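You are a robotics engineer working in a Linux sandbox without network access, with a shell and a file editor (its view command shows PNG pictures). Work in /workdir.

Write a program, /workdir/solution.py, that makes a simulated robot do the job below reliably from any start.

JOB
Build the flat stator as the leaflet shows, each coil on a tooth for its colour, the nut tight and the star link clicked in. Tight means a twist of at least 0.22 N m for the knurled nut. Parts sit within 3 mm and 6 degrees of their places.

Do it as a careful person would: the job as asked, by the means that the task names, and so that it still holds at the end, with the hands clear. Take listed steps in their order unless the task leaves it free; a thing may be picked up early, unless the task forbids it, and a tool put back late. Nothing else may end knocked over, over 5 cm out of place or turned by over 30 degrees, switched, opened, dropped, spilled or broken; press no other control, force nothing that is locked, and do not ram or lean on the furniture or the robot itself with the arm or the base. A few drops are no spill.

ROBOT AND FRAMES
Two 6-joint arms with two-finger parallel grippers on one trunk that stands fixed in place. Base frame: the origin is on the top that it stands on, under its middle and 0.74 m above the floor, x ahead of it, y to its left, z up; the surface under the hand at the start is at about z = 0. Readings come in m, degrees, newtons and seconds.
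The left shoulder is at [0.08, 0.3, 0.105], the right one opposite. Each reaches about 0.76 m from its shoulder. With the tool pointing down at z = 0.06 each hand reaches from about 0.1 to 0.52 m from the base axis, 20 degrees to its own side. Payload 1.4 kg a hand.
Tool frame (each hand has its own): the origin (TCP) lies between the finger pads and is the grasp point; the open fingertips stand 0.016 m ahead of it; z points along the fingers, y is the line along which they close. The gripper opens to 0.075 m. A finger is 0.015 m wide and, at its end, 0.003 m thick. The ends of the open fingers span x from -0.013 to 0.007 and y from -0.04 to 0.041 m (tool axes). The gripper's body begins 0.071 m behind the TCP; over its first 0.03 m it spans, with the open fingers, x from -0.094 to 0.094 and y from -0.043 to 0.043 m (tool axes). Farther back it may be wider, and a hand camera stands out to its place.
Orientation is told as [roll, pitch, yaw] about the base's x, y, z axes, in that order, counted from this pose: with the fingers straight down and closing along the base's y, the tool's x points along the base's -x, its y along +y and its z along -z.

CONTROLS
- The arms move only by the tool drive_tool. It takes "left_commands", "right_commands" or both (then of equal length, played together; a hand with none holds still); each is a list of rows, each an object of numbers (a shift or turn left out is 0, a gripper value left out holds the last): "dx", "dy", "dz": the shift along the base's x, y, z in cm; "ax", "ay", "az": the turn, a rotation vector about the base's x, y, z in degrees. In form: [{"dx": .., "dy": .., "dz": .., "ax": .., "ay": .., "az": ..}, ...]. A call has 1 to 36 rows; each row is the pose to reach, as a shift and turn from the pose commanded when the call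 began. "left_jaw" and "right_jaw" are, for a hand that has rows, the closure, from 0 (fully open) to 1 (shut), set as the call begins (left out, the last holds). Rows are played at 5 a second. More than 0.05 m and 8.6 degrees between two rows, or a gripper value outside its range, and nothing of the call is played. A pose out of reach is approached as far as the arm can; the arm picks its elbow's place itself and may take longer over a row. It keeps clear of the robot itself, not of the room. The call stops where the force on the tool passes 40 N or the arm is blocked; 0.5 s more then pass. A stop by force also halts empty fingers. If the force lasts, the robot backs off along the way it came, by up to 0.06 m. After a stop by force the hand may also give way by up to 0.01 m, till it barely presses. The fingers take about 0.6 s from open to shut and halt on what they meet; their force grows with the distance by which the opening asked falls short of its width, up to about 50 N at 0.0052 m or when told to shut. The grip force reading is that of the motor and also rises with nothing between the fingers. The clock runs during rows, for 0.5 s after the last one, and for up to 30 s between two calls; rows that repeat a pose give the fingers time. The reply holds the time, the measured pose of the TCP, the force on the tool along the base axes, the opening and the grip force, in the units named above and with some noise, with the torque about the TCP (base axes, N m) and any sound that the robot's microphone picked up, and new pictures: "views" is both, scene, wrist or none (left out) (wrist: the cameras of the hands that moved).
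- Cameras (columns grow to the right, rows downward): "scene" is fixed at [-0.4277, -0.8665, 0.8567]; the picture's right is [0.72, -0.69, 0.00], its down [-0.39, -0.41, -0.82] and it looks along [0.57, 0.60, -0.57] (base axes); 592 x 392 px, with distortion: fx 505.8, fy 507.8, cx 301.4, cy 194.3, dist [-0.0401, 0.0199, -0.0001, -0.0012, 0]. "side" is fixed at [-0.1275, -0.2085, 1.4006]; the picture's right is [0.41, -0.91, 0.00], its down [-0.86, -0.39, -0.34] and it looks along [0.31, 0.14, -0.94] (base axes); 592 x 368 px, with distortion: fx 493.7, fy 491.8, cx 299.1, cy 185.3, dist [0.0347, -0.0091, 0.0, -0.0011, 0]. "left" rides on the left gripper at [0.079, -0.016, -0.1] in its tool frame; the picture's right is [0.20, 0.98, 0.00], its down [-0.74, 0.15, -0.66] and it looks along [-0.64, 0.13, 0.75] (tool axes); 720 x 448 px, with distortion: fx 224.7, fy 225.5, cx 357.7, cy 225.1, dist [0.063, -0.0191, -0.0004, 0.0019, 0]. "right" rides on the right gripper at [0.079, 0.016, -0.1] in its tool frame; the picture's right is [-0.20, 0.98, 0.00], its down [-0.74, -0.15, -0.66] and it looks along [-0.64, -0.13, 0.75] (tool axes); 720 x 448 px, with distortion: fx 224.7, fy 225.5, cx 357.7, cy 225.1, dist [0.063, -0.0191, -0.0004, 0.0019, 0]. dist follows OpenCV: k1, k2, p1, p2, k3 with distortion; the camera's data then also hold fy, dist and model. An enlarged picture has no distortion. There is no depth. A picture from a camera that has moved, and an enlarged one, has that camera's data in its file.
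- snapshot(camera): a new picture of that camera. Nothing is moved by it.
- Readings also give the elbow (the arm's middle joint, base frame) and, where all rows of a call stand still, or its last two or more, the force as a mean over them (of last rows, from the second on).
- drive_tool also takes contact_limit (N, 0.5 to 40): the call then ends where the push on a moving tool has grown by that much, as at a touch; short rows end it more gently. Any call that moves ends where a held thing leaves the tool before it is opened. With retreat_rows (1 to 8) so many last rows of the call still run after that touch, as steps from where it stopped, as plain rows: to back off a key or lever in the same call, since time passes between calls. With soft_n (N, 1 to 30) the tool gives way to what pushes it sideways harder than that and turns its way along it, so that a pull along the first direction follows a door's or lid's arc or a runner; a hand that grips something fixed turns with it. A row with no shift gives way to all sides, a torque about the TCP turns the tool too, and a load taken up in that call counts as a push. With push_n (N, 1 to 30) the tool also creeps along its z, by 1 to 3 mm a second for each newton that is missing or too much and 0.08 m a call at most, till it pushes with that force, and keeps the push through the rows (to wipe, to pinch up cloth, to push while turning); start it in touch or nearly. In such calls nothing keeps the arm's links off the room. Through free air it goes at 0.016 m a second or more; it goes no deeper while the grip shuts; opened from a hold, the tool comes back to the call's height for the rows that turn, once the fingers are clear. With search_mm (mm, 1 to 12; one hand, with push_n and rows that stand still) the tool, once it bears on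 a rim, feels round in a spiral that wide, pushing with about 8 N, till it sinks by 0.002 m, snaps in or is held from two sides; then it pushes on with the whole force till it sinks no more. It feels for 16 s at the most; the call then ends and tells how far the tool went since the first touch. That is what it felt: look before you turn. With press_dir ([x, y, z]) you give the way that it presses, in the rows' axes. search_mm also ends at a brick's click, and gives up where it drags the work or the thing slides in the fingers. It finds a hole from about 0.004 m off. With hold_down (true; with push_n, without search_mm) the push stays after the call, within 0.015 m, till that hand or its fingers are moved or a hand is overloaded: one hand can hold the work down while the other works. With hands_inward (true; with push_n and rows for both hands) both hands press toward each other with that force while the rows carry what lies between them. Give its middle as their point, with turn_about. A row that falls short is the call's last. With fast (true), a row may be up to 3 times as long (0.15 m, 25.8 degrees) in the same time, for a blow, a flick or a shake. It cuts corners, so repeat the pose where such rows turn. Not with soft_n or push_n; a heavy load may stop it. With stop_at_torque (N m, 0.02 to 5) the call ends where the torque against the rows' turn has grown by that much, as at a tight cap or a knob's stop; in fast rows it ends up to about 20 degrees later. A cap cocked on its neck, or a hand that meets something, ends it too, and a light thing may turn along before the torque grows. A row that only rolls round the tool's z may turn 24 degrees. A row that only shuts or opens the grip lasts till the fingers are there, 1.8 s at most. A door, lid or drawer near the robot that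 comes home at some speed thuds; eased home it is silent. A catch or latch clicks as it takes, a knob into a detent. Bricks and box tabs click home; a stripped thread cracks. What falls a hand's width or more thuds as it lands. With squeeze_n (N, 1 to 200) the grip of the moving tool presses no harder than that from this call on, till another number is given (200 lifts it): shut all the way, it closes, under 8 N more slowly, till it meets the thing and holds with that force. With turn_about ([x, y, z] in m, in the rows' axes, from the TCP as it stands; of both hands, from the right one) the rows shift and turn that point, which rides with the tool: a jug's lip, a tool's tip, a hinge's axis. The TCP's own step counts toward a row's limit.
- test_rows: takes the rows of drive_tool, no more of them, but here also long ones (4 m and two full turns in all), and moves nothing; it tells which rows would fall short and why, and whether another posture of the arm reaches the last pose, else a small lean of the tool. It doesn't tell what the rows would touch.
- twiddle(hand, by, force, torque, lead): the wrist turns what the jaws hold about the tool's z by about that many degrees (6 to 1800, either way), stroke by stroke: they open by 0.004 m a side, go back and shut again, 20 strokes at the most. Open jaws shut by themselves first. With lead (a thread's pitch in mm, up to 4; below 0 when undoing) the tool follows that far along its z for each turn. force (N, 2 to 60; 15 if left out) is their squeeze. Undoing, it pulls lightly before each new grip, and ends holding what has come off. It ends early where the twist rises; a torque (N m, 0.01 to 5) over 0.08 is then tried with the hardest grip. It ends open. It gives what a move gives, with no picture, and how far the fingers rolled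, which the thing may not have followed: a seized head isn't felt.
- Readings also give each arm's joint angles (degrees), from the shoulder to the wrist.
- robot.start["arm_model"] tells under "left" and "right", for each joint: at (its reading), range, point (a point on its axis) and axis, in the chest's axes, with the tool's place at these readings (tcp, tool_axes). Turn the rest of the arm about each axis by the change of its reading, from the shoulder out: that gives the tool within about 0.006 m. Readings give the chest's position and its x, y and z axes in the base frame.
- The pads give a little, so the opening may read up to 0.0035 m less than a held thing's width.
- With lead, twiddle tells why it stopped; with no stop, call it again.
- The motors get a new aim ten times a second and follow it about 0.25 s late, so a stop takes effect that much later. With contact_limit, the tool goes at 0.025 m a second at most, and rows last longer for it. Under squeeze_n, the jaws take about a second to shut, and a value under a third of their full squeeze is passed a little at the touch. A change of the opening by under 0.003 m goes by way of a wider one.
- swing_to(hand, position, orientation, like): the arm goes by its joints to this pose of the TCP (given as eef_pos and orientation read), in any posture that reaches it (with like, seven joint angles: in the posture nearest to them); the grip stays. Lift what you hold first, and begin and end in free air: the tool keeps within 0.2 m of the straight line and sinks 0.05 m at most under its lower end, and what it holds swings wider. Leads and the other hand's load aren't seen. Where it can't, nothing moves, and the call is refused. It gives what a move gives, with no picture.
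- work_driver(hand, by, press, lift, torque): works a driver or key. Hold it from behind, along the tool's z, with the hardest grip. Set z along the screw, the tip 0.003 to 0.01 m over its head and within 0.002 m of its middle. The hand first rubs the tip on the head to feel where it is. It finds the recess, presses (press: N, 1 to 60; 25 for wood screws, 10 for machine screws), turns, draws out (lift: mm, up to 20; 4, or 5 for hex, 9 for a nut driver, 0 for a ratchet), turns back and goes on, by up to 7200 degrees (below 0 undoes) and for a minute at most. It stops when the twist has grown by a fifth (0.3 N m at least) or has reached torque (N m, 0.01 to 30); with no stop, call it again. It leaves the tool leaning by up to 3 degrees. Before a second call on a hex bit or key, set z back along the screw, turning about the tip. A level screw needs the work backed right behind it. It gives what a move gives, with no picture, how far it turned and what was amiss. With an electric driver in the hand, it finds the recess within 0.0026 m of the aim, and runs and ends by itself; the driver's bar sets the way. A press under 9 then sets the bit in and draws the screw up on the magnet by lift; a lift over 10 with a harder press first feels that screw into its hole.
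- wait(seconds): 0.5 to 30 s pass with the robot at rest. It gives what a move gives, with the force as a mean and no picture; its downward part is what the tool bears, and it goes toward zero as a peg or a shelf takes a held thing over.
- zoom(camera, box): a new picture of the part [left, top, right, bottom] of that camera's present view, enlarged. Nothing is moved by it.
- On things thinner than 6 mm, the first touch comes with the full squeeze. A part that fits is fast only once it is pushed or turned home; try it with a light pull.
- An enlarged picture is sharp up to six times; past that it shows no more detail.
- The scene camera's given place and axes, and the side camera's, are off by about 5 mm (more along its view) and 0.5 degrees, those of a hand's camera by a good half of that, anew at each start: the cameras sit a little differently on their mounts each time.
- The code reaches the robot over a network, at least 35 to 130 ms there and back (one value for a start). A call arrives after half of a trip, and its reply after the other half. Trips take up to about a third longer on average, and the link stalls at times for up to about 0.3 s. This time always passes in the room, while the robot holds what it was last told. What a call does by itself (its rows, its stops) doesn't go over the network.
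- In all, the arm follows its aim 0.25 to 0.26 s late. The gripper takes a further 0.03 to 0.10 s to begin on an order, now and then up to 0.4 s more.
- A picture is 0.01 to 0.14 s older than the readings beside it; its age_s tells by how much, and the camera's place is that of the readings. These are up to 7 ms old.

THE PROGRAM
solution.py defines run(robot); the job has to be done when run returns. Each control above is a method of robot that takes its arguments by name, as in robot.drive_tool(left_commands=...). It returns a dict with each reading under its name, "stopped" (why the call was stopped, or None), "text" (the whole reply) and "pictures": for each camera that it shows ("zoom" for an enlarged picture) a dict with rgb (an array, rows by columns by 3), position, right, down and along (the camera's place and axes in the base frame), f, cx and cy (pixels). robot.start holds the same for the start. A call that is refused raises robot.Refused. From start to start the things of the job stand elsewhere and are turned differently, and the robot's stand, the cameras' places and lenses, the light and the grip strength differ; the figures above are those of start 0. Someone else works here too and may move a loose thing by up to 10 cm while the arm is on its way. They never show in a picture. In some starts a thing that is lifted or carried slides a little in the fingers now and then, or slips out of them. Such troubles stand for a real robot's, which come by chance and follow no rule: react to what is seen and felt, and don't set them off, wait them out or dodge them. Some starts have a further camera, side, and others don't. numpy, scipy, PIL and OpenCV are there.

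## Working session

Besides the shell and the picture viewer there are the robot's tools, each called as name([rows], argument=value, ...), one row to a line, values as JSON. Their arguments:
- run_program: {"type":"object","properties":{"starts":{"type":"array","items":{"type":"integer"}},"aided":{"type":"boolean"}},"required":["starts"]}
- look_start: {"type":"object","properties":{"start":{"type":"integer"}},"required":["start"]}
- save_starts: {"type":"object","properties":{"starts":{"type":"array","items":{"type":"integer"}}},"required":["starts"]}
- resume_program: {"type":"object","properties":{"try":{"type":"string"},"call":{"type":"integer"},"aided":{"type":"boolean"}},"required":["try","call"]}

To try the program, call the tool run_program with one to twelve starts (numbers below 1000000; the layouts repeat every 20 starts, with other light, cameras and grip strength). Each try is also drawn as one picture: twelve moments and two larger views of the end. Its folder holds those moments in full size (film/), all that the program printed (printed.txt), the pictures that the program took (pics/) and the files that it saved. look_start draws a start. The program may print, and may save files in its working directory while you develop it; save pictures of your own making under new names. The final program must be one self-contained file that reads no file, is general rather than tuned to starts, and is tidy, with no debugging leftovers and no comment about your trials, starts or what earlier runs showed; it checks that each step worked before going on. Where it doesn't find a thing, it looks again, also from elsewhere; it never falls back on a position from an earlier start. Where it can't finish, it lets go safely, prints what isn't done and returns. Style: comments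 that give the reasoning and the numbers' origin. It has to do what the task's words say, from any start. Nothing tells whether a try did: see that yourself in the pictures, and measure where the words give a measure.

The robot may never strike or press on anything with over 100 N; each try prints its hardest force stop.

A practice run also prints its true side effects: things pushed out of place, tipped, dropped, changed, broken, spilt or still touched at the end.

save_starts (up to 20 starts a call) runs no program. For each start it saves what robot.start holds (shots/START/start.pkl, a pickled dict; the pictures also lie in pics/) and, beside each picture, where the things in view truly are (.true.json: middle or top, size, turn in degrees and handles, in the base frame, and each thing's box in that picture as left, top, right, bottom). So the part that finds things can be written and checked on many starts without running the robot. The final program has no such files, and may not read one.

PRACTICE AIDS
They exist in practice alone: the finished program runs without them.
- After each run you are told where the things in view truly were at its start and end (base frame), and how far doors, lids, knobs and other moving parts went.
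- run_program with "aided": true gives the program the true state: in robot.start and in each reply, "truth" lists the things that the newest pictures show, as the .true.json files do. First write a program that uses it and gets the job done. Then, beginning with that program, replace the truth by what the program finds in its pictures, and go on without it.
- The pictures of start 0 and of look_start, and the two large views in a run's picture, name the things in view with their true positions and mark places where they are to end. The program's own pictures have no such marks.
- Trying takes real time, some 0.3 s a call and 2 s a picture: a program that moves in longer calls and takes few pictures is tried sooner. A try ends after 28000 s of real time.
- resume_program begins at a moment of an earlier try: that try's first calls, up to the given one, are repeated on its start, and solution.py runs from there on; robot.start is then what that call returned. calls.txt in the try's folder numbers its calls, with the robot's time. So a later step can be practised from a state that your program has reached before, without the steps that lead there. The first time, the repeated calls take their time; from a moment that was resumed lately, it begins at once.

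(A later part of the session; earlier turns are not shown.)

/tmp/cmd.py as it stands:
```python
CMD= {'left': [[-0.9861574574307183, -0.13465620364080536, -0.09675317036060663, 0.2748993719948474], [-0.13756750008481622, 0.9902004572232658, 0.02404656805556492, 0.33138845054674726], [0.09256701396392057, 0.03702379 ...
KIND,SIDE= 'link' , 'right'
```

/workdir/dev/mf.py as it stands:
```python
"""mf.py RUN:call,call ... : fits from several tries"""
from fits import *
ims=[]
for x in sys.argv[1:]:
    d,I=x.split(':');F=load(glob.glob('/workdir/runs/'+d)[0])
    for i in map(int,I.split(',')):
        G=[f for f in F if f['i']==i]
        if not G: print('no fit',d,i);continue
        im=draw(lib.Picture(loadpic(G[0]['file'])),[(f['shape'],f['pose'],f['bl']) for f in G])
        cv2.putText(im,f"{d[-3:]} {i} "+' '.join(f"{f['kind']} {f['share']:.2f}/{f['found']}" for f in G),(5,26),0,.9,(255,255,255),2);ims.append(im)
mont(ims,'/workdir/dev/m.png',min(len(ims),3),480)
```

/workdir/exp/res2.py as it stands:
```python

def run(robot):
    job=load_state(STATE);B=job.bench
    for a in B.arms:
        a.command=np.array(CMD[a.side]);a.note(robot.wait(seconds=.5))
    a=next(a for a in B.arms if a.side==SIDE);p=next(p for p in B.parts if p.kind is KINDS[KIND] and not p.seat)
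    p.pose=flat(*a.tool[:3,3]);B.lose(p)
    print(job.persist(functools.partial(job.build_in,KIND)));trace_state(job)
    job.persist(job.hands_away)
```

View /workdir/dev/m.png

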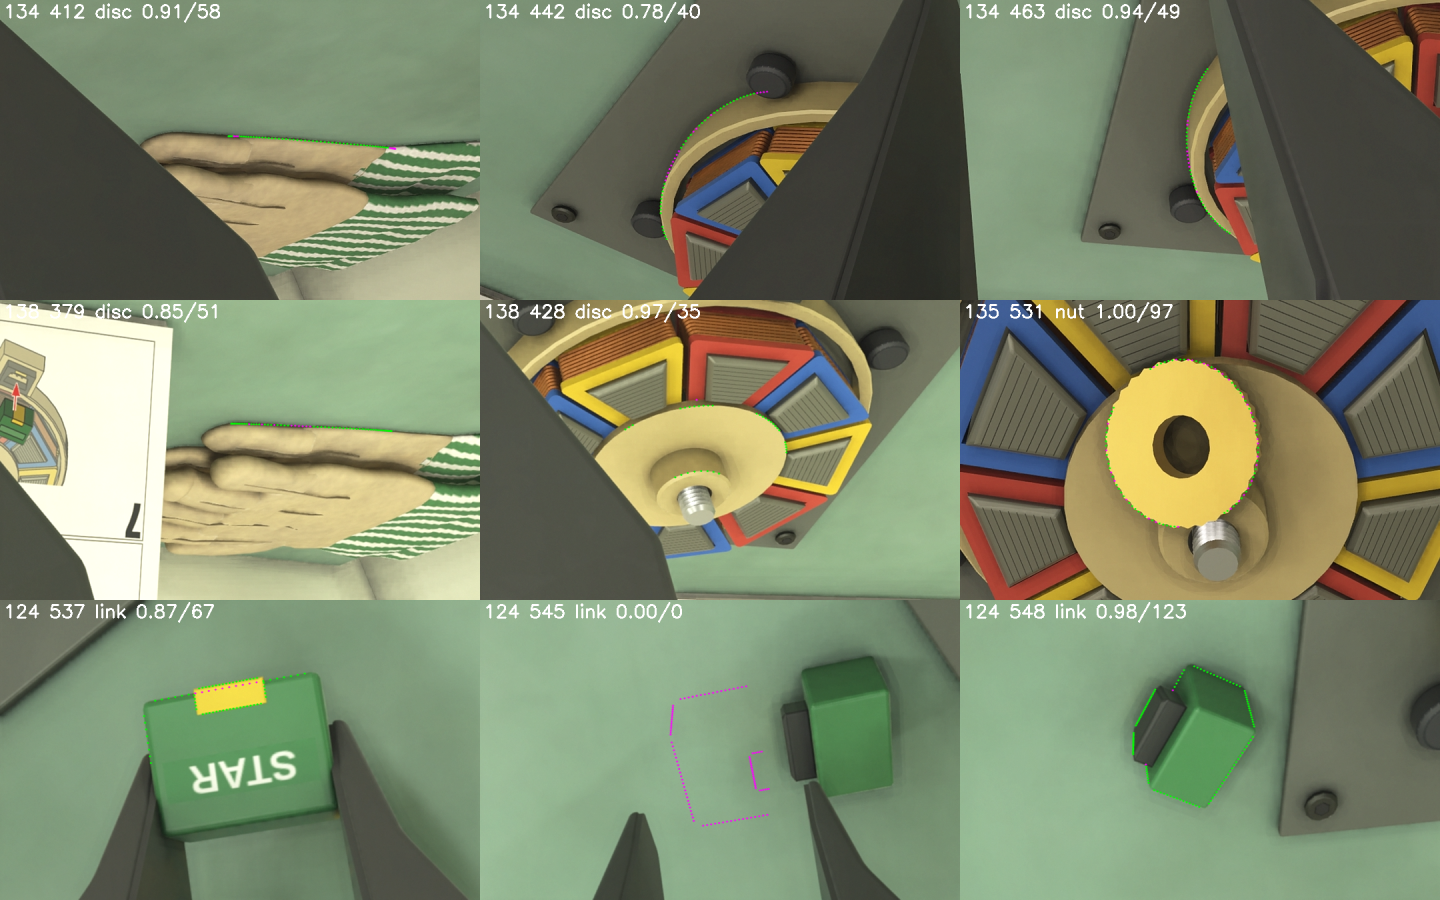

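```bash
cd /workdir/dev; python3 why.py 026 0 | grep "<\|==" | grep -v "heard\|left the tool" | cut -c1-190; grep -h " set " ../runs/026_*/trace.txt | tr -d '[]' | awk '{printf "%d:%s/%s ",$3,$6,$NF}'; python3 mf.py 026*139:456,475,485,498,509,533
```

```text
== 026_start120 793 calls
598   <left [0.1522, 0.0473, 0.0334] w0.0322 stopped in row 4 (left hand): the force on the tool changed by as much as was asked; the commanded pose now lies on the row's line, as far along 
== 026_start121 680 calls
== 026_start123 610 calls
== 026_start124 681 calls
539   <right [0.401, -0.269, 0.0269] w0.0252 stopped in row 4 (right hand): the force on the tool changed by as much as was asked; the commanded pose now lies on the row's line, as far along
== 026_start125 639 calls
== 026_start127 651 calls
== 026_start128 640 calls
== 026_start132 628 calls
== 026_start134 844 calls
332   <right [0.3521, -0.1428, 0.051] w0.0331 stopped in row 5 (right hand): the force on the tool changed by as much as was asked; the commanded pose now lies on the row's line, as far alon
== 026_start135 533 calls
3   <left [0.2362, 0.1402, 0.2168] w0.0749   head pan, tilt: [-6.3, 61.6]
8   <left [0.3068, 0.3, 0.1433] w0.0749   head pan, tilt: [-6.3, 61.6]
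9   <right [0.2379, -0.141, 0.2156] w0.0751   head pan, tilt: [-6.3, 61.6]
12   <right [0.3037, -0.302, 0.14] w0.0751   head pan, tilt: [-6.3, 61.6]
13   <right [0.2107, -0.4865, 0.1407] w0.0751   head pan, tilt: [-6.3, 61.6]
14   <left [0.3828, -0.0707, 0.1256] w0.0749   head pan, tilt: [-6.3, 61.6]
16   <left [0.3716, -0.0782, 0.1212] w0.0749   head pan, tilt: [-6.3, 61.6]
18   <left [0.3554, -0.0992, 0.1274] w0.0749   head pan, tilt: [-6.3, 61.6]
20   <left [0.3327, -0.1038, 0.1201] w0.0749   head pan, tilt: [-6.3, 61.6]
22   <left [0.3307, -0.1113, 0.1204] w0.0749   head pan, tilt: [-6.3, 61.6]
24   <left [0.307, 0.314, 0.1438] w0.0749   head pan, tilt: [-6.3, 61.6]
25   <right [0.3595, -0.0815, 0.1165] w0.0751   head pan, tilt: [-6.3, 61.6]
27   <right [0.3537, -0.0939, 0.1187] w0.0751   head pan, tilt: [-6.3, 61.6]
29   <right [0.3698, -0.1083, 0.1215] w0.0751   head pan, tilt: [-6.3, 61.6]
31   <right [0.3712, -0.1267, 0.1177] w0.0751   head pan, tilt: [-6.3, 61.6]
33   <right [0.3777, -0.128, 0.1191] w0.0751   head pan, tilt: [-6.3, 61.6]
35   <right [0.2147, -0.1254, 0.2145] w0.0751   head pan, tilt: [-6.3, 61.6]
46   <right [0.2812, -0.2273, 0.2154] w0.0751   head pan, tilt: [-6.3, 61.6]
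51   <right [0.2805, -0.3656, 0.2132] w0.0751   head pan, tilt: [-6.3, 61.6]
53   <right [0.1975, -0.3407, 0.1459] w0.0751   head pan, tilt: [-6.3, 61.6]
56   <right [0.1439, -0.1876, 0.1442] w0.0751   head pan, tilt: [-6.3, 61.6]
58   <right [0.2042, -0.4827, 0.1429] w0.0751   head pan, tilt: [-6.3, 61.6]
59   <left [0.2083, 0.1066, 0.2206] w0.0749   head pan, tilt: [-6.3, 61.6]
61   <left [0.285, 0.2065, 0.2187] w0.0749   head pan, tilt: [-6.3, 61.6]
63   <left [0.2973, 0.3533, 0.2203] w0.0749   head pan, tilt: [-6.3, 61.6]
65   <left [0.213, 0.3308, 0.143] w0.0749   head pan, tilt: [-6.3, 61.6]
67   <left [0.1411, 0.1707, 0.1428] w0.0749   head pan, tilt: [-6.3, 61.6]
69   <left [0.3053, 0.3112, 0.1441] w0.0749   head pan, tilt: [-6.3, 61.6]
70   <right [0.2042, -0.4826, 0.1429] w0.0461   head pan, tilt: [-6.3, 61.6]
72   <right [0.305, -0.4225, 0.0613] w0.0461   head pan, tilt: [-6.3, 61.6]
75   <right [0.3029, -0.4219, 0.0283] w0.0461   head pan, tilt: [-6.3, 61.6]
76   <right [0.3028, -0.4226, 0.0277] w0.0332   head pan, tilt: [-6.3, 61.6]
77   <right [0.3029, -0.4229, 0.0617] w0.0332   head pan, tilt: [-6.3, 61.6]
79   <right [0.3227, -0.1087, 0.0777] w0.0332   head pan, tilt: [-6.3, 61.6]
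82   <right [0.3228, -0.1091, 0.0696] w0.0332   head pan, tilt: [-6.3, 61.6]
85   <right [0.3232, -0.1081, 0.0687] w0.0332   head pan, tilt: [-6.3, 61.6]
88   <right [0.3245, -0.108, 0.0598] w0.0332   head pan, tilt: [-6.3, 61.6]
89   <right [0.3239, -0.1084, 0.0432] w0.0332   head pan, tilt: [-6.3, 61.6]
90   <right [0.3235, -0.1086, 0.0423] w0.0395   head pan, tilt: [-6.3, 61.6]
91   <right [0.3246, -0.1085, 0.0763] w0.0395   head pan, tilt: [-6.3, 61.6]
94   <right [0.2046, -0.485, 0.1423] w0.0395   head pan, tilt: [-6.3, 61.6]
95   <left [0.3055, 0.3114, 0.1437] w0.0459   head pan, tilt: [-6.3, 61.6]
97   <left [0.3257, 0.1168, 0.0676] w0.0459   head pan, tilt: [-6.3, 61.6]
99   <left [0.3235, 0.1166, 0.066] w0.0459   head pan, tilt: [-6.3, 61.6]
102   <left [0.323, 0.1145, 0.0334] w0.0459   head pan, tilt: [-6.3, 61.6]
103   <left [0.323, 0.1146, 0.033] w0.0331   head pan, tilt: [-6.3, 61.6]
104   <left [0.3231, 0.1148, 0.0638] w0.0331   head pan, tilt: [-6.3, 61.6]
106   <left [0.3795, -0.0397, 0.0899] w0.0331   head pan, tilt: [-6.3, 61.6]
107   <left [0.3836, -0.0613, 0.0881] w0.0412   head pan, tilt: [-6.3, 61.6]
108   <left [0.3846, -0.0619, 0.0882] w0.0001   head pan, tilt: [-6.3, 61.6]
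109   <left [0.3848, -0.0619, 0.0884] w0.0079   head pan, tilt: [-6.3, 61.6]
110   <left [0.3064, 0.3123, 0.1424] w0.0079   head pan, tilt: [-6.3, 61.6]
111   <right [0.373, -0.0842, 0.1494] w0.0395   head pan, tilt: [-6.3, 61.6]
114   <right [0.3731, -0.0843, 0.1491] w0.0463   head pan, tilt: [-6.3, 61.6]
116   <right [0.4287, 0.0591, 0.0611] w0.0463   head pan, tilt: [-6.3, 61.6]
118   <right [0.43, 0.0633, 0.0642] w0.0463   head pan, tilt: [-6.3, 61.6]
121   <right [0.43, 0.0649, 0.0287] w0.0463   head pan, tilt: [-6.3, 61.6]
122   <right [0.4313, 0.0646, 0.03] w0.0329   head pan, tilt: [-6.3, 61.6]
123   <right [0.4299, 0.0648, 0.0634] w0.0329   head pan, tilt: [-6.3, 61.6]
125   <right [0.3877, -0.1509, 0.0749] w0.0329   head pan, tilt: [-6.3, 61.6]
128   <right [0.3895, -0.1504, 0.0675] w0.0329   head pan, tilt: [-6.3, 61.6]
131   <right [0.3896, -0.1505, 0.0672] w0.0329   head pan, tilt: [-6.3, 61.6]
134   <right [0.3903, -0.1504, 0.0655] w0.0329   head pan, tilt: [-6.3, 61.6]
137   <right [0.3905, -0.1492, 0.0571] w0.0329   head pan, tilt: [-6.3, 61.6]
138   <right [0.3907, -0.1492, 0.0412] w0.0329   head pan, tilt: [-6.3, 61.6]
139   <right [0.3916, -0.1482, 0.0394] w0.0388   head pan, tilt: [-6.3, 61.6]
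140   <right [0.3924, -0.1487, 0.0736] w0.0388   head pan, tilt: [-6.3, 61.6]
143   <right [0.2044, -0.4836, 0.1423] w0.0388   head pan, tilt: [-6.3, 61.6]
144   <left [0.3057, 0.3116, 0.1427] w0.0318   head pan, tilt: [-6.3, 61.6]
146   <left [0.4104, 0.0312, 0.075] w0.0318   head pan, tilt: [-6.3, 61.6]
148   <left [0.4024, 0.026, 0.0712] w0.0318   head pan, tilt: [-6.3, 61.6]
150   <left [0.4009, 0.0244, 0.0717] w0.0318   head pan, tilt: [-6.3, 61.6]
153   <left [0.401, 0.0234, 0.0404] w0.0318   head pan, tilt: [-6.3, 61.6]
154   <left [0.401, 0.0234, 0.0401] w0.0193   head pan, tilt: [-6.3, 61.6]
155   <left [0.4011, 0.0234, 0.0699] w0.0193   head pan, tilt: [-6.3, 61.6]
156   <left [0.2955, -0.0469, 0.1002] w0.0193   head pan, tilt: [-6.3, 61.6]
157   <left [0.2561, -0.0632, 0.1119] w0.0276   head pan, tilt: [-6.3, 61.6]
158   <left [0.257, -0.0634, 0.1132] w0.0   head pan, tilt: [-6.3, 61.6]
159   <left [0.257, -0.0634, 0.1132] w0.0082   head pan, tilt: [-6.3, 61.6]
160   <left [0.3047, 0.3111, 0.1425] w0.0082   head pan, tilt: [-6.3, 61.6]
161   <right [0.2445, -0.0936, 0.1483] w0.0388   head pan, tilt: [-6.3, 61.6]
163   <right [0.2342, -0.0907, 0.1465] w0.0388   head pan, tilt: [-6.3, 61.6]
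165   <right [0.2459, -0.1033, 0.1433] w0.0388   head pan, tilt: [-6.3, 61.6]
167   <right [0.2076, -0.4834, 0.1432] w0.0388   head pan, tilt: [-6.3, 61.6]
168   <left [0.2413, -0.0484, 0.152] w0.0082   head pan, tilt: [-6.3, 61.6]
170   <left [0.2505, -0.0355, 0.15] w0.0082   head pan, tilt: [-6.3, 61.6]
172   <left [0.2249, -0.0461, 0.1496] w0.0082   head pan, tilt: [-6.3, 61.6]
174   <left [0.3069, 0.3116, 0.1418] w0.0082   head pan, tilt: [-6.3, 61.6]
175   <right [0.2133, -0.1266, 0.2125] w0.0388   head pan, tilt: [-6.3, 61.6]
177   <right [0.2807, -0.2265, 0.2153] w0.0388   head pan, tilt: [-6.3, 61.6]
179   <right [0.283, -0.3676, 0.2152] w0.0388   head pan, tilt: [-6.3, 61.6]
181   <right [0.1957, -0.3428, 0.1465] w0.0388   head pan, tilt: [-6.3, 61.6]
183   <right [0.1449, -0.1875, 0.1444] w0.0388   head pan, tilt: [-6.3, 61.6]
185   <right [0.2043, -0.4817, 0.1428] w0.0388   head pan, tilt: [-6.3, 61.6]
186   <left [0.207, 0.1068, 0.2175] w0.0082   head pan, tilt: [-6.3, 61.6]
189   <left [0.2848, 0.2074, 0.2204] w0.0082   head pan, tilt: [-6.3, 61.6]
191   <left [0.2969, 0.357, 0.2201] w0.0082   head pan, tilt: [-6.3, 61.6]
193   <left [0.2131, 0.333, 0.1431] w0.0082   head pan, tilt: [-6.3, 61.6]
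195   <left [0.1424, 0.1703, 0.1424] w0.0082   head pan, tilt: [-6.3, 61.6]
197   <left [0.3049, 0.3117, 0.1432] w0.0082   head pan, tilt: [-6.3, 61.6]
198   <right [0.2044, -0.4822, 0.1418] w0.0458   head pan, tilt: [-6.3, 61.6]
200   <right [0.2411, 0.0527, 0.0608] w0.0458   head pan, tilt: [-6.3, 61.6]
203   <right [0.2423, 0.0645, 0.0333] w0.0458   head pan, tilt: [-6.3, 61.6]
204   <right [0.243, 0.0644, 0.0321] w0.0334   head pan, tilt: [-6.3, 61.6]
205   <right [0.2421, 0.0641, 0.0633] w0.0334   head pan, tilt: [-6.3, 61.6]
206   <right [0.1925, -0.0983, 0.0528] w0.0334   head pan, tilt: [-6.3, 61.6]
208   <right [0.1911, -0.0961, 0.0244] w0.0334   head pan, tilt: [-6.3, 61.6]
209   <right [0.1938, -0.0914, 0.0218] w0.0334   head pan, tilt: [-6.3, 61.6]
210   <right [0.1931, -0.0918, 0.0203] w0.0453   head pan, tilt: [-6.3, 61.6]
211   <right [0.1933, -0.0945, 0.0461] w0.0453   head pan, tilt: [-6.3, 61.6]
213   <right [0.1962, -0.091, 0.0635] w0.0453   head pan, tilt: [-6.3, 61.6]
215   <right [0.1978, -0.0885, 0.0637] w0.0453   head pan, tilt: [-6.3, 61.6]
218   <right [0.1985, -0.0873, 0.0296] w0.0453   head pan, tilt: [-6.3, 61.6]
219   <right [0.1974, -0.0867, 0.0284] w0.033   head pan, tilt: [-6.3, 61.6]
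220   <right [0.1975, -0.088, 0.062] w0.033   head pan, tilt: [-6.3, 61.6]
222   <right [0.3914, -0.061, 0.075] w0.033   head pan, tilt: [-6.3, 61.6]
225   <right [0.3898, -0.0598, 0.0669] w0.033   head pan, tilt: [-6.3, 61.6]
228   <right [0.39, -0.059, 0.0662] w0.033   head pan, tilt: [-6.3, 61.6]
231   <right [0.3907, -0.0571, 0.0672] w0.033   head pan, tilt: [-6.3, 61.6]
234   <right [0.39, -0.0569, 0.058] w0.033   head pan, tilt: [-6.3, 61.6]
235   <right [0.3903, -0.0574, 0.0411] w0.033   head pan, tilt: [-6.3, 61.6]
236   <right [0.3906, -0.057, 0.0389] w0.0386   head pan, tilt: [-6.3, 61.6]
237   <right [0.3908, -0.055, 0.0739] w0.0386   head pan, tilt: [-6.3, 61.6]
240   <right [0.3905, -0.0547, 0.0747] w0.0457   head pan, tilt: [-6.3, 61.6]
242   <right [0.1688, -0.004, 0.0596] w0.0457   head pan, tilt: [-6.3, 61.6]
244   <right [0.2068, -0.481, 0.142] w0.0457   head pan, tilt: [-6.3, 61.6]
245   <left [0.1491, 0.0264, 0.1495] w0.0082   head pan, tilt: [-6.3, 61.6]
248   <left [0.3065, 0.3114, 0.1402] w0.0082   head pan, tilt: [-6.3, 61.6]
250   <right [0.2528, 0.0389, 0.0635] w0.0457   head pan, tilt: [-6.3, 61.6]
252   <right [0.2552, 0.0471, 0.0652] w0.0457   head pan, tilt: [-6.3, 61.6]
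255   <right [0.2547, 0.0475, 0.0312] w0.0457   head pan, tilt: [-6.3, 61.6]
256   <right [0.2548, 0.0472, 0.0305] w0.0333   head pan, tilt: [-6.3, 61.6]
257   <right [0.2543, 0.0481, 0.0608] w0.0333   head pan, tilt: [-6.3, 61.6]
259   <right [0.3219, -0.1268, 0.0773] w0.0333   head pan, tilt: [-6.3, 61.6]
260   <right [0.3283, -0.1322, 0.0756] w0.0412   head pan, tilt: [-6.3, 61.6]
261   <right [0.3287, -0.132, 0.0758] w0.0001   head pan, tilt: [-6.3, 61.6]
262   <right [0.3287, -0.132, 0.0758] w0.0079   head pan, tilt: [-6.3, 61.6]
263   <right [0.3083, -0.1504, 0.1472] w0.0079   head pan, tilt: [-6.3, 61.6]
266   <right [0.3077, -0.1504, 0.1471] w0.0461   head pan, tilt: [-6.3, 61.6]
268   <right [0.2774, -0.1986, 0.067] w0.0461   head pan, tilt: [-6.3, 61.6]
271   <right [0.2783, -0.1989, 0.0338] w0.0461   head pan, tilt: [-6.3, 61.6]
272   <right [0.2779, -0.1986, 0.0338] w0.0334   head pan, tilt: [-6.3, 61.6]
273   <right [0.2779, -0.1989, 0.0652] w0.0334   head pan, tilt: [-6.3, 61.6]
275   <right [0.3364, -0.1367, 0.08] w0.0334   head pan, tilt: [-6.3, 61.6]
278   <right [0.3352, -0.1372, 0.0708] w0.0334   head pan, tilt: [-6.3, 61.6]
281   <right [0.3356, -0.1379, 0.0697] w0.0334   head pan, tilt: [-6.3, 61.6]
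284   <right [0.3369, -0.1377, 0.0689] w0.0334   head pan, tilt: [-6.3, 61.6]
287   <right [0.337, -0.1371, 0.0608] w0.0334   head pan, tilt: [-6.3, 61.6]
288   <right [0.3373, -0.137, 0.044] w0.0334   head pan, tilt: [-6.3, 61.6]
289   <right [0.3381, -0.1371, 0.0433] w0.0394   head pan, tilt: [-6.3, 61.6]
290   <right [0.3385, -0.1361, 0.0764] w0.0394   head pan, tilt: [-6.3, 61.6]
293   <right [0.339, -0.1364, 0.0775] w0.0465   head pan, tilt: [-6.3, 61.6]
295   <right [0.5102, -0.457, 0.0605] w0.0465   head pan, tilt: [-6.3, 61.6]
297   <right [0.5122, -0.4568, 0.0617] w0.0465   head pan, tilt: [-6.3, 61.6]
299   <right [0.5129, -0.4566, 0.0627] w0.0465   head pan, tilt: [-6.3, 61.6]
301   <right [0.5134, -0.4552, 0.063] w0.0465   head pan, tilt: [-6.3, 61.6]
303   <right [0.5115, -0.4538, 0.028] w0.0465   head pan, tilt: [-6.3, 61.6]
304   <right [0.5117, -0.453, 0.0278] w0.0334   head pan, tilt: [-6.3, 61.6]
305   <right [0.5133, -0.4535, 0.0622] w0.0334   head pan, tilt: [-6.3, 61.6]
307   <right [0.4155, -0.1268, 0.0752] w0.0334   head pan, tilt: [-6.3, 61.6]
310   <right [0.4164, -0.125, 0.0677] w0.0334   head pan, tilt: [-6.3, 61.6]
313   <right [0.4164, -0.1243, 0.0663] w0.0334   head pan, tilt: [-6.3, 61.6]
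316   <right [0.4163, -0.1254, 0.0567] w0.0334   head pan, tilt: [-6.3, 61.6]
317   <right [0.4169, -0.125, 0.0404] w0.0334   head pan, tilt: [-6.3, 61.6]
318   <right [0.4167, -0.1252, 0.0388] w0.0391   head pan, tilt: [-6.3, 61.6]
319   <right [0.4176, -0.1247, 0.0715] w0.0391   head pan, tilt: [-6.3, 61.6]
322   <right [0.2074, -0.4804, 0.1427] w0.0391   head pan, tilt: [-6.3, 61.6]
323   <left [0.3064, 0.3102, 0.1403] w0.0461   head pan, tilt: [-6.3, 61.6]
325   <left [0.3511, 0.267, 0.0629] w0.0461   head pan, tilt: [-6.3, 61.6]
327   <left [0.3463, 0.2763, 0.0622] w0.0461   head pan, tilt: [-6.3, 61.6]
330   <left [0.3477, 0.2773, 0.031] w0.0461   head pan, tilt: [-6.3, 61.6]
331   <left [0.3475, 0.2771, 0.0298] w0.0331   head pan, tilt: [-6.3, 61.6]
332   <left [0.3468, 0.2766, 0.0614] w0.0331   head pan, tilt: [-6.3, 61.6]
334   <left [0.1957, 0.0544, 0.0662] w0.0331   head pan, tilt: [-6.3, 61.6]
336   <left [0.1959, 0.0538, 0.0352] w0.0331   head pan, tilt: [-6.3, 61.6]
337   <left [0.1959, 0.0541, 0.033] w0.0331   head pan, tilt: [-6.3, 61.6]
338   <left [0.1958, 0.0536, 0.0292] w0.0454   head pan, tilt: [-6.3, 61.6]
339   <left [0.1965, 0.0539, 0.0543] w0.0454   head pan, tilt: [-6.3, 61.6]
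340   <left [0.3048, 0.312, 0.1421] w0.0454   head pan, tilt: [-6.3, 61.6]
341   <right [0.2069, -0.4799, 0.1424] w0.0462   head pan, tilt: [-6.3, 61.6]
343   <right [0.1955, 0.0443, 0.062] w0.0462   head pan, tilt: [-6.3, 61.6]
345   <right [0.1986, 0.0505, 0.0632] w0.0462   head pan, tilt: [-6.3, 61.6]
347   <right [0.1995, 0.0514, 0.0646] w0.0462   head pan, tilt: [-6.3, 61.6]
350   <right [0.2009, 0.052, 0.0323] w0.0462   head pan, tilt: [-6.3, 61.6]
351   <right [0.2017, 0.0518, 0.0319] w0.0331   head pan, tilt: [-6.3, 61.6]
352   <right [0.2005, 0.0515, 0.0625] w0.0331   head pan, tilt: [-6.3, 61.6]
354   <right [0.3576, -0.0575, 0.0802] w0.0329   head pan, tilt: [-6.3, 61.6]
357   <right [0.3572, -0.0579, 0.0731] w0.0329   head pan, tilt: [-6.3, 61.6]
360   <right [0.3566, -0.0562, 0.0734] w0.0329   head pan, tilt: [-6.3, 61.6]
363   <right [0.3564, -0.0556, 0.0643] w0.0329   head pan, tilt: [-6.3, 61.6]
364   <right [0.3562, -0.0562, 0.0473] w0.0329   head pan, tilt: [-6.3, 61.6]
365   <right [0.3566, -0.0562, 0.0455] w0.0409   head pan, tilt: [-6.3, 61.6]
366   <right [0.3583, -0.0551, 0.0798] w0.0385   head pan, tilt: [-6.3, 61.6]
369   <right [0.2068, -0.4825, 0.1435] w0.0385   head pan, tilt: [-6.3, 61.6]
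371   <left [0.2112, 0.1803, 0.0635] w0.0454   head pan, tilt: [-6.3, 61.6]
373   <left [0.2085, 0.1752, 0.0665] w0.0454   head pan, tilt: [-6.3, 61.6]
376   <left [0.209, 0.1754, 0.033] w0.0454   head pan, tilt: [-6.3, 61.6]
377   <left [0.2088, 0.1756, 0.032] w0.033   head pan, tilt: [-6.3, 61.6]
378   <left [0.2085, 0.1749, 0.0652] w0.033   head pan, tilt: [-6.3, 61.6]
380   <left [0.3264, -0.0775, 0.0856] w0.033   head pan, tilt: [-6.3, 61.6]
383   <left [0.3264, -0.0774, 0.0757] w0.033   head pan, tilt: [-6.3, 61.6]
386   <left [0.3261, -0.0779, 0.0642] w0.033   head pan, tilt: [-6.3, 61.6]
387   <left [0.3259, -0.0784, 0.0483] w0.033   head pan, tilt: [-6.3, 61.6]
388   <left [0.326, -0.078, 0.0459] w0.0389   head pan, tilt: [-6.3, 61.6]
389   <left [0.3266, -0.0783, 0.0811] w0.0389   head pan, tilt: [-6.3, 61.6]
392   <left [0.3062, 0.3102, 0.1433] w0.0389   head pan, tilt: [-6.3, 61.6]
393   <right [0.206, -0.4815, 0.1435] w0.0456   head pan, tilt: [-6.3, 61.6]
395   <right [0.5245, -0.3884, 0.0626] w0.0456   head pan, tilt: [-6.3, 61.6]
397   <right [0.5272, -0.3899, 0.0621] w0.0456   head pan, tilt: [-6.3, 61.6]
400   <right [0.5267, -0.3899, 0.0268] w0.0456   head pan, tilt: [-6.3, 61.6]
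401   <right [0.5274, -0.3891, 0.0255] w0.0332   head pan, tilt: [-6.3, 61.6]
402   <right [0.5266, -0.3885, 0.0579] w0.0332   head pan, tilt: [-6.3, 61.6]
404   <right [0.352, -0.1517, 0.0761] w0.0332   head pan, tilt: [-6.3, 61.6]
407   <right [0.3522, -0.1519, 0.0659] w0.0332   head pan, tilt: [-6.3, 61.6]
410   <right [0.3528, -0.1528, 0.0649] w0.0332   head pan, tilt: [-6.3, 61.6]
413   <right [0.3531, -0.1526, 0.0644] w0.0332   head pan, tilt: [-6.3, 61.6]
416   <right [0.3531, -0.1521, 0.0552] w0.0332   head pan, tilt: [-6.3, 61.6]
417   <right [0.3532, -0.1528, 0.0393] w0.0332   head pan, tilt: [-6.3, 61.6]
418   <right [0.3537, -0.1535, 0.0379] w0.0391   head pan, tilt: [-6.3, 61.6]
419   <right [0.3551, -0.1531, 0.0715] w0.0391   head pan, tilt: [-6.3, 61.6]
422   <right [0.3553, -0.1527, 0.0718] w0.046   head pan, tilt: [-6.3, 61.6]
424   <right [0.2008, -0.2575, 0.0645] w0.046   head pan, tilt: [-6.3, 61.6]
426   <right [0.2014, -0.2572, 0.0661] w0.046   head pan, tilt: [-6.3, 61.6]
428   <right [0.2019, -0.256, 0.0666] w0.046   head pan, tilt: [-6.3, 61.6]
431   <right [0.2, -0.2551, 0.0342] w0.046   head pan, tilt: [-6.3, 61.6]
432   <right [0.1996, -0.2537, 0.0334] w0.0333   head pan, tilt: [-6.3, 61.6]
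433   <right [0.2012, -0.2537, 0.0658] w0.0333   head pan, tilt: [-6.3, 61.6]
435   <right [0.1922, -0.1079, 0.0627] w0.0333   head pan, tilt: [-6.3, 61.6]
437   <right [0.194, -0.1072, 0.0343] w0.0333   head pan, tilt: [-6.3, 61.6]
438   <right [0.1944, -0.105, 0.0287] w0.0333   head pan, tilt: [-6.3, 61.6]
439   <right [0.194, -0.1056, 0.0279] w0.0451   head pan, tilt: [-6.3, 61.6]
440   <right [0.1934, -0.1063, 0.0516] w0.0451   head pan, tilt: [-6.3, 61.6]
442   <right [0.1945, -0.105, 0.0611] w0.0451   head pan, tilt: [-6.3, 61.6]
445   <right [0.1937, -0.1056, 0.0295] w0.0451   head pan, tilt: [-6.3, 61.6]
446   <right [0.1944, -0.1063, 0.0286] w0.0335   head pan, tilt: [-6.3, 61.6]
447   <right [0.1943, -0.1065, 0.0592] w0.0335   head pan, tilt: [-6.3, 61.6]
449   <right [0.414, -0.0835, 0.076] w0.0335   head pan, tilt: [-6.3, 61.6]
452   <right [0.4144, -0.0835, 0.0678] w0.0335   head pan, tilt: [-6.3, 61.6]
455   <right [0.4139, -0.083, 0.0679] w0.0335   head pan, tilt: [-6.3, 61.6]
458   <right [0.4147, -0.0826, 0.0665] w0.0335   head pan, tilt: [-6.3, 61.6]
461   <right [0.4143, -0.0829, 0.0584] w0.0335   head pan, tilt: [-6.3, 61.6]
462   <right [0.4153, -0.0829, 0.0422] w0.0335   head pan, tilt: [-6.3, 61.6]
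463   <right [0.4156, -0.0824, 0.0419] w0.0393   head pan, tilt: [-6.3, 61.6]
464   <right [0.4156, -0.0818, 0.0752] w0.0393   head pan, tilt: [-6.3, 61.6]
467   <right [0.2038, -0.4839, 0.1407] w0.0393   head pan, tilt: [-6.3, 61.6]
469   <left [0.4555, 0.3185, 0.0593] w0.0389   head pan, tilt: [-6.3, 61.6]
471   <left [0.4462, 0.3214, 0.0555] w0.0389   head pan, tilt: [-6.3, 61.6]
473   <left [0.446, 0.324, 0.0557] w0.0389   head pan, tilt: [-6.3, 61.6]
476   <left [0.4475, 0.3236, 0.0256] w0.0389   head pan, tilt: [-6.3, 61.6]
477   <left [0.4483, 0.3229, 0.0249] w0.0263   head pan, tilt: [-6.3, 61.6]
478   <left [0.4474, 0.3232, 0.0562] w0.0263   head pan, tilt: [-6.3, 61.6]
480   <left [0.2163, 0.0733, 0.0864] w0.0263   head pan, tilt: [-6.3, 61.6]
481   <left [0.1742, 0.0652, 0.0867] w0.0346   head pan, tilt: [-6.3, 61.6]
482   <left [0.175, 0.0645, 0.0871] w0.0001   head pan, tilt: [-6.3, 61.6]
483   <left [0.175, 0.0644, 0.0872] w0.008   head pan, tilt: [-6.3, 61.6]
484   <left [0.1829, 0.0515, 0.1502] w0.008   head pan, tilt: [-6.3, 61.6]
488   <left [0.3071, 0.3124, 0.1428] w0.008   head pan, tilt: [-6.3, 61.6]
490   <right [0.2212, 0.0743, 0.054] w0.0393   head pan, tilt: [-6.3, 61.6]
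492   <right [0.2235, 0.0801, 0.0567] w0.0393   head pan, tilt: [-6.3, 61.6]
495   <right [0.2235, 0.0777, 0.0242] w0.0393   head pan, tilt: [-6.3, 61.6]
496   <right [0.2242, 0.0773, 0.0234] w0.027   head pan, tilt: [-6.3, 61.6]
497   <right [0.2222, 0.0767, 0.0557] w0.027   head pan, tilt: [-6.3, 61.6]
499   <right [0.3722, -0.1059, 0.0936] w0.027   head pan, tilt: [-6.3, 61.6]
502   <right [0.374, -0.1062, 0.0845] w0.027   head pan, tilt: [-6.3, 61.6]
505   <right [0.375, -0.1066, 0.0847] w0.027   head pan, tilt: [-6.3, 61.6]
508   <right [0.3755, -0.1063, 0.0751] w0.027   head pan, tilt: [-6.3, 61.6]
509   <right [0.3748, -0.1056, 0.0568] w0.027   head pan, tilt: [-6.3, 61.6]
510   <right [0.375, -0.1059, 0.0546] w0.0328   head pan, tilt: [-6.3, 61.6]
511   <right [0.376, -0.1061, 0.0902] w0.0328   head pan, tilt: [-6.3, 61.6]
514   <right [0.3763, -0.1057, 0.0915] w0.0461   head pan, tilt: [-6.3, 61.6]
516   <right [0.447, -0.2594, 0.0574] w0.0461   head pan, tilt: [-6.3, 61.6]
518   <right [0.4476, -0.2602, 0.0562] w0.0461   head pan, tilt: [-6.3, 61.6]
521   <right [0.449, -0.2604, 0.0207] w0.0461   head pan, tilt: [-6.3, 61.6]
522   <right [0.449, -0.2597, 0.02] w0.0324   head pan, tilt: [-6.3, 61.6]
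523   <right [0.4485, -0.2599, 0.0514] w0.0324   head pan, tilt: [-6.3, 61.6]
525   <right [0.3583, -0.1167, 0.1054] w0.0324   head pan, tilt: [-6.3, 61.6]
526   <right [0.374, -0.1051, 0.089] w0.0404   head pan, tilt: [-6.3, 61.6]
527   <right [0.3749, -0.1043, 0.0892] w0.0001   head pan, tilt: [-6.3, 61.6]
528   <right [0.3749, -0.1043, 0.0892] w0.0081   head pan, tilt: [-6.3, 61.6]
529   <right [0.3468, -0.1206, 0.1478] w0.0081   head pan, tilt: [-6.3, 61.6]
532   <right [0.2048, -0.4849, 0.1428] w0.0081   head pan, tilt: [-6.3, 61.6]
== 026_start138 772 calls
== 026_start139 552 calls
476   <right [0.3016, -0.2645, 0.0358] w0.0322 stopped in row 5 (right hand): the force on the tool changed by as much as was asked; the commanded pose now lies on the row's line, as far alo
477   <right [0.3016, -0.2652, 0.0368] w0.0322 stopped in row 3 (right hand): the force on the tool changed by as much as was asked; the commanded pose now lies on the row's line, as far alo
42:0.7/3.5 87:5.1/-0.5 0:0.6/4.9 0:3.1/5.7 0:-0.1/5.3 0:1.2/12.5 0:1.3/9.9 27:0.2/9.9 12:-1.2/0.6 0:1./11.7 0:1.4/11.8 0:0.7/10.1 0:0.9/4.8 0:-0.3/5.7 0:1.6/11.3 0:-0.9/6.2 0:1.2/11.9 0:4.7/4. 27:-2.1/3.4 42:-3.2/3. 42:-3./2.3 42:-3./2.4 42:-3.2/4.2 42:-3.3/2.8 0:0.2/4. 0:3.6/11.3 42:-3.6/1. 0:2.3/12.6 0:1.3/10.9 0:0.2/4.2 0:0.3/4.1 0:0.8/11.3 0:2.6/17.4 0:2.2/17.3 12:0.4/3.1 0:1.7/16.2 0:0.5/4.7 0:3./12.8 0:2./12.7 0:-0./3.2 0:2.1/11.3 87:9.8/1.4 
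```

View /workdir/dev/m.png

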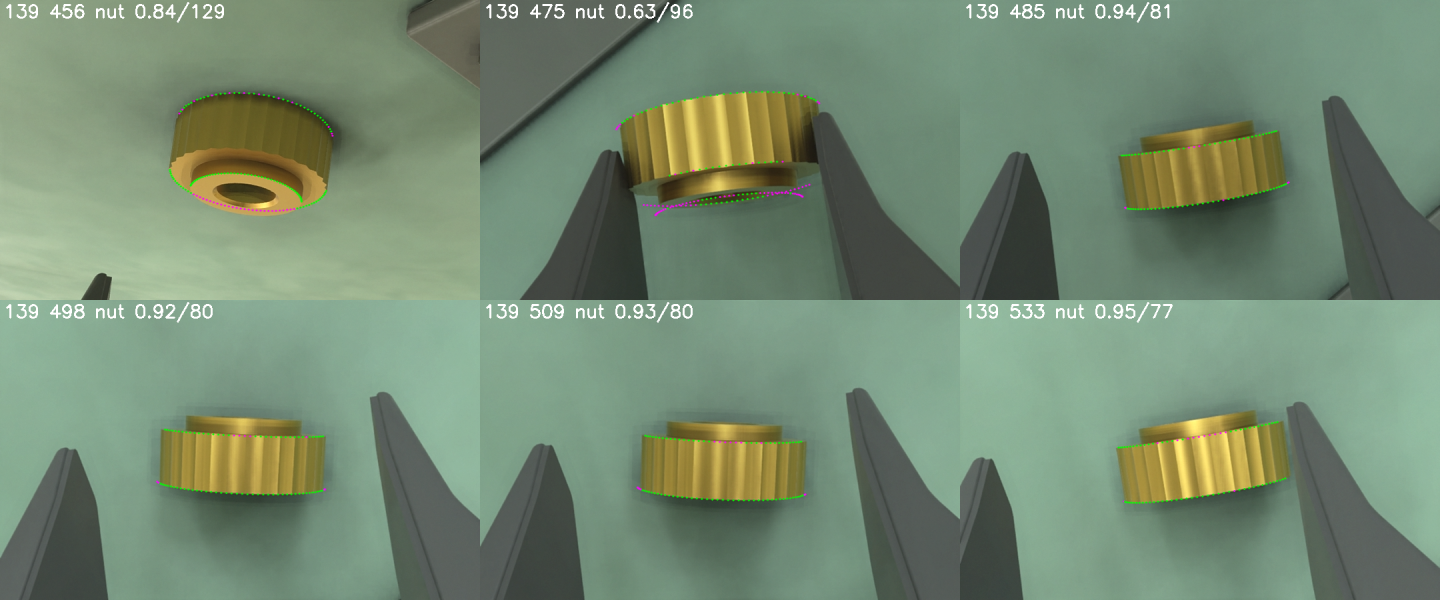

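```bash
cd /workdir && ls && wc -l src/*.py && cat dev/mk.sh && cat dev/why.py && cat dev/mkdrop.sh
```

```text
__pycache__
dev
exp
pics
runs
shots
solution.py
src
start0
   86 src/a_geom.py
   88 src/b_kin.py
  275 src/c_shapes.py
  153 src/d_vision.py
  111 src/e_room.py
  120 src/f_arm.py
  297 src/g_plan.py
  294 src/h_eyes.py
   90 src/i_survey.py
  205 src/j_work.py
  133 src/k_nut.py
   99 src/l_job.py
 1951 total
#!/bin/bash
# development build: sources + optional experiment + logging
cd /workdir; cat src/[a-y]_*.py $@ dev/devlib.py > solution.py; python3 -m py_compile solution.py; dev/mklib.sh
"""why.py NNN[_startS] [lines before]: setbacks, stops and sounds of a run"""
from util import *;import re
n=int(sys.argv[2]) if len(sys.argv)>2 else 1
for d in sorted(glob.glob(f'/workdir/runs/{sys.argv[1]}'+('' if '_' in sys.argv[1] else '_*')),key=lambda d:int(d.split('start')[1])):
    if not os.path.exists(d+'/log.pkl'): continue
    C=pickle.load(open(d+'/log.pkl','rb'));T=open(d+'/trace.txt').read().splitlines();E=[]
    for i,(name,kw,r) in enumerate(C):
        x=[l for l in r.get('text','').splitlines() if not re.match(r'(t:|left_|right_|chest|.*joints allow|picture|.*\.png|.*stops so far)',l)] if name not in('zoom','snapshot','start','test_rows') and 'every row' not in r.get('text','') else []
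        if 'stop_at_torque' in kw: continue
        if r.get('stopped') or x or 'refused' in r:
            s='left' if 'left_commands' in kw or kw.get('hand')=='left' else 'right'
            E.append((i,0,f"{i}   <{s} {r.get(s+'_eef_pos')} w{r.get(s+'_width')} {r.get('stopped') or ''} {r.get('refused','')} {' '.join(x)}"[:200]))
    keep=set()
    for k,l in enumerate(T):
        if 'SETBACK' in l: keep|=set(range(max(0,k-n),k+1))
        if 'SLID' in l or 'NOTE' in l: keep.add(k)
    E+=[(int(T[k].split()[0]),k+1,T[k][:150]) for k in keep]
    print('==',d[14:],len(C),'calls')
    for e in sorted(E): print(e[2])
#!/bin/bash
# mkdrop.sh RUN STATECALL CALL kind side : resume just after a part was dropped
cd /workdir/dev; python3 -c "
from util import *
cmd={s:c.tolist() for i,s,kw,c,r in track('$1') if i<=$3}
print('CMD=',cmd);print('KIND,SIDE=',repr('$4'),',',repr('$5'))" > /tmp/cmd.py
./mkres.sh $1 $2 "/tmp/cmd.py exp/res2.py"
```

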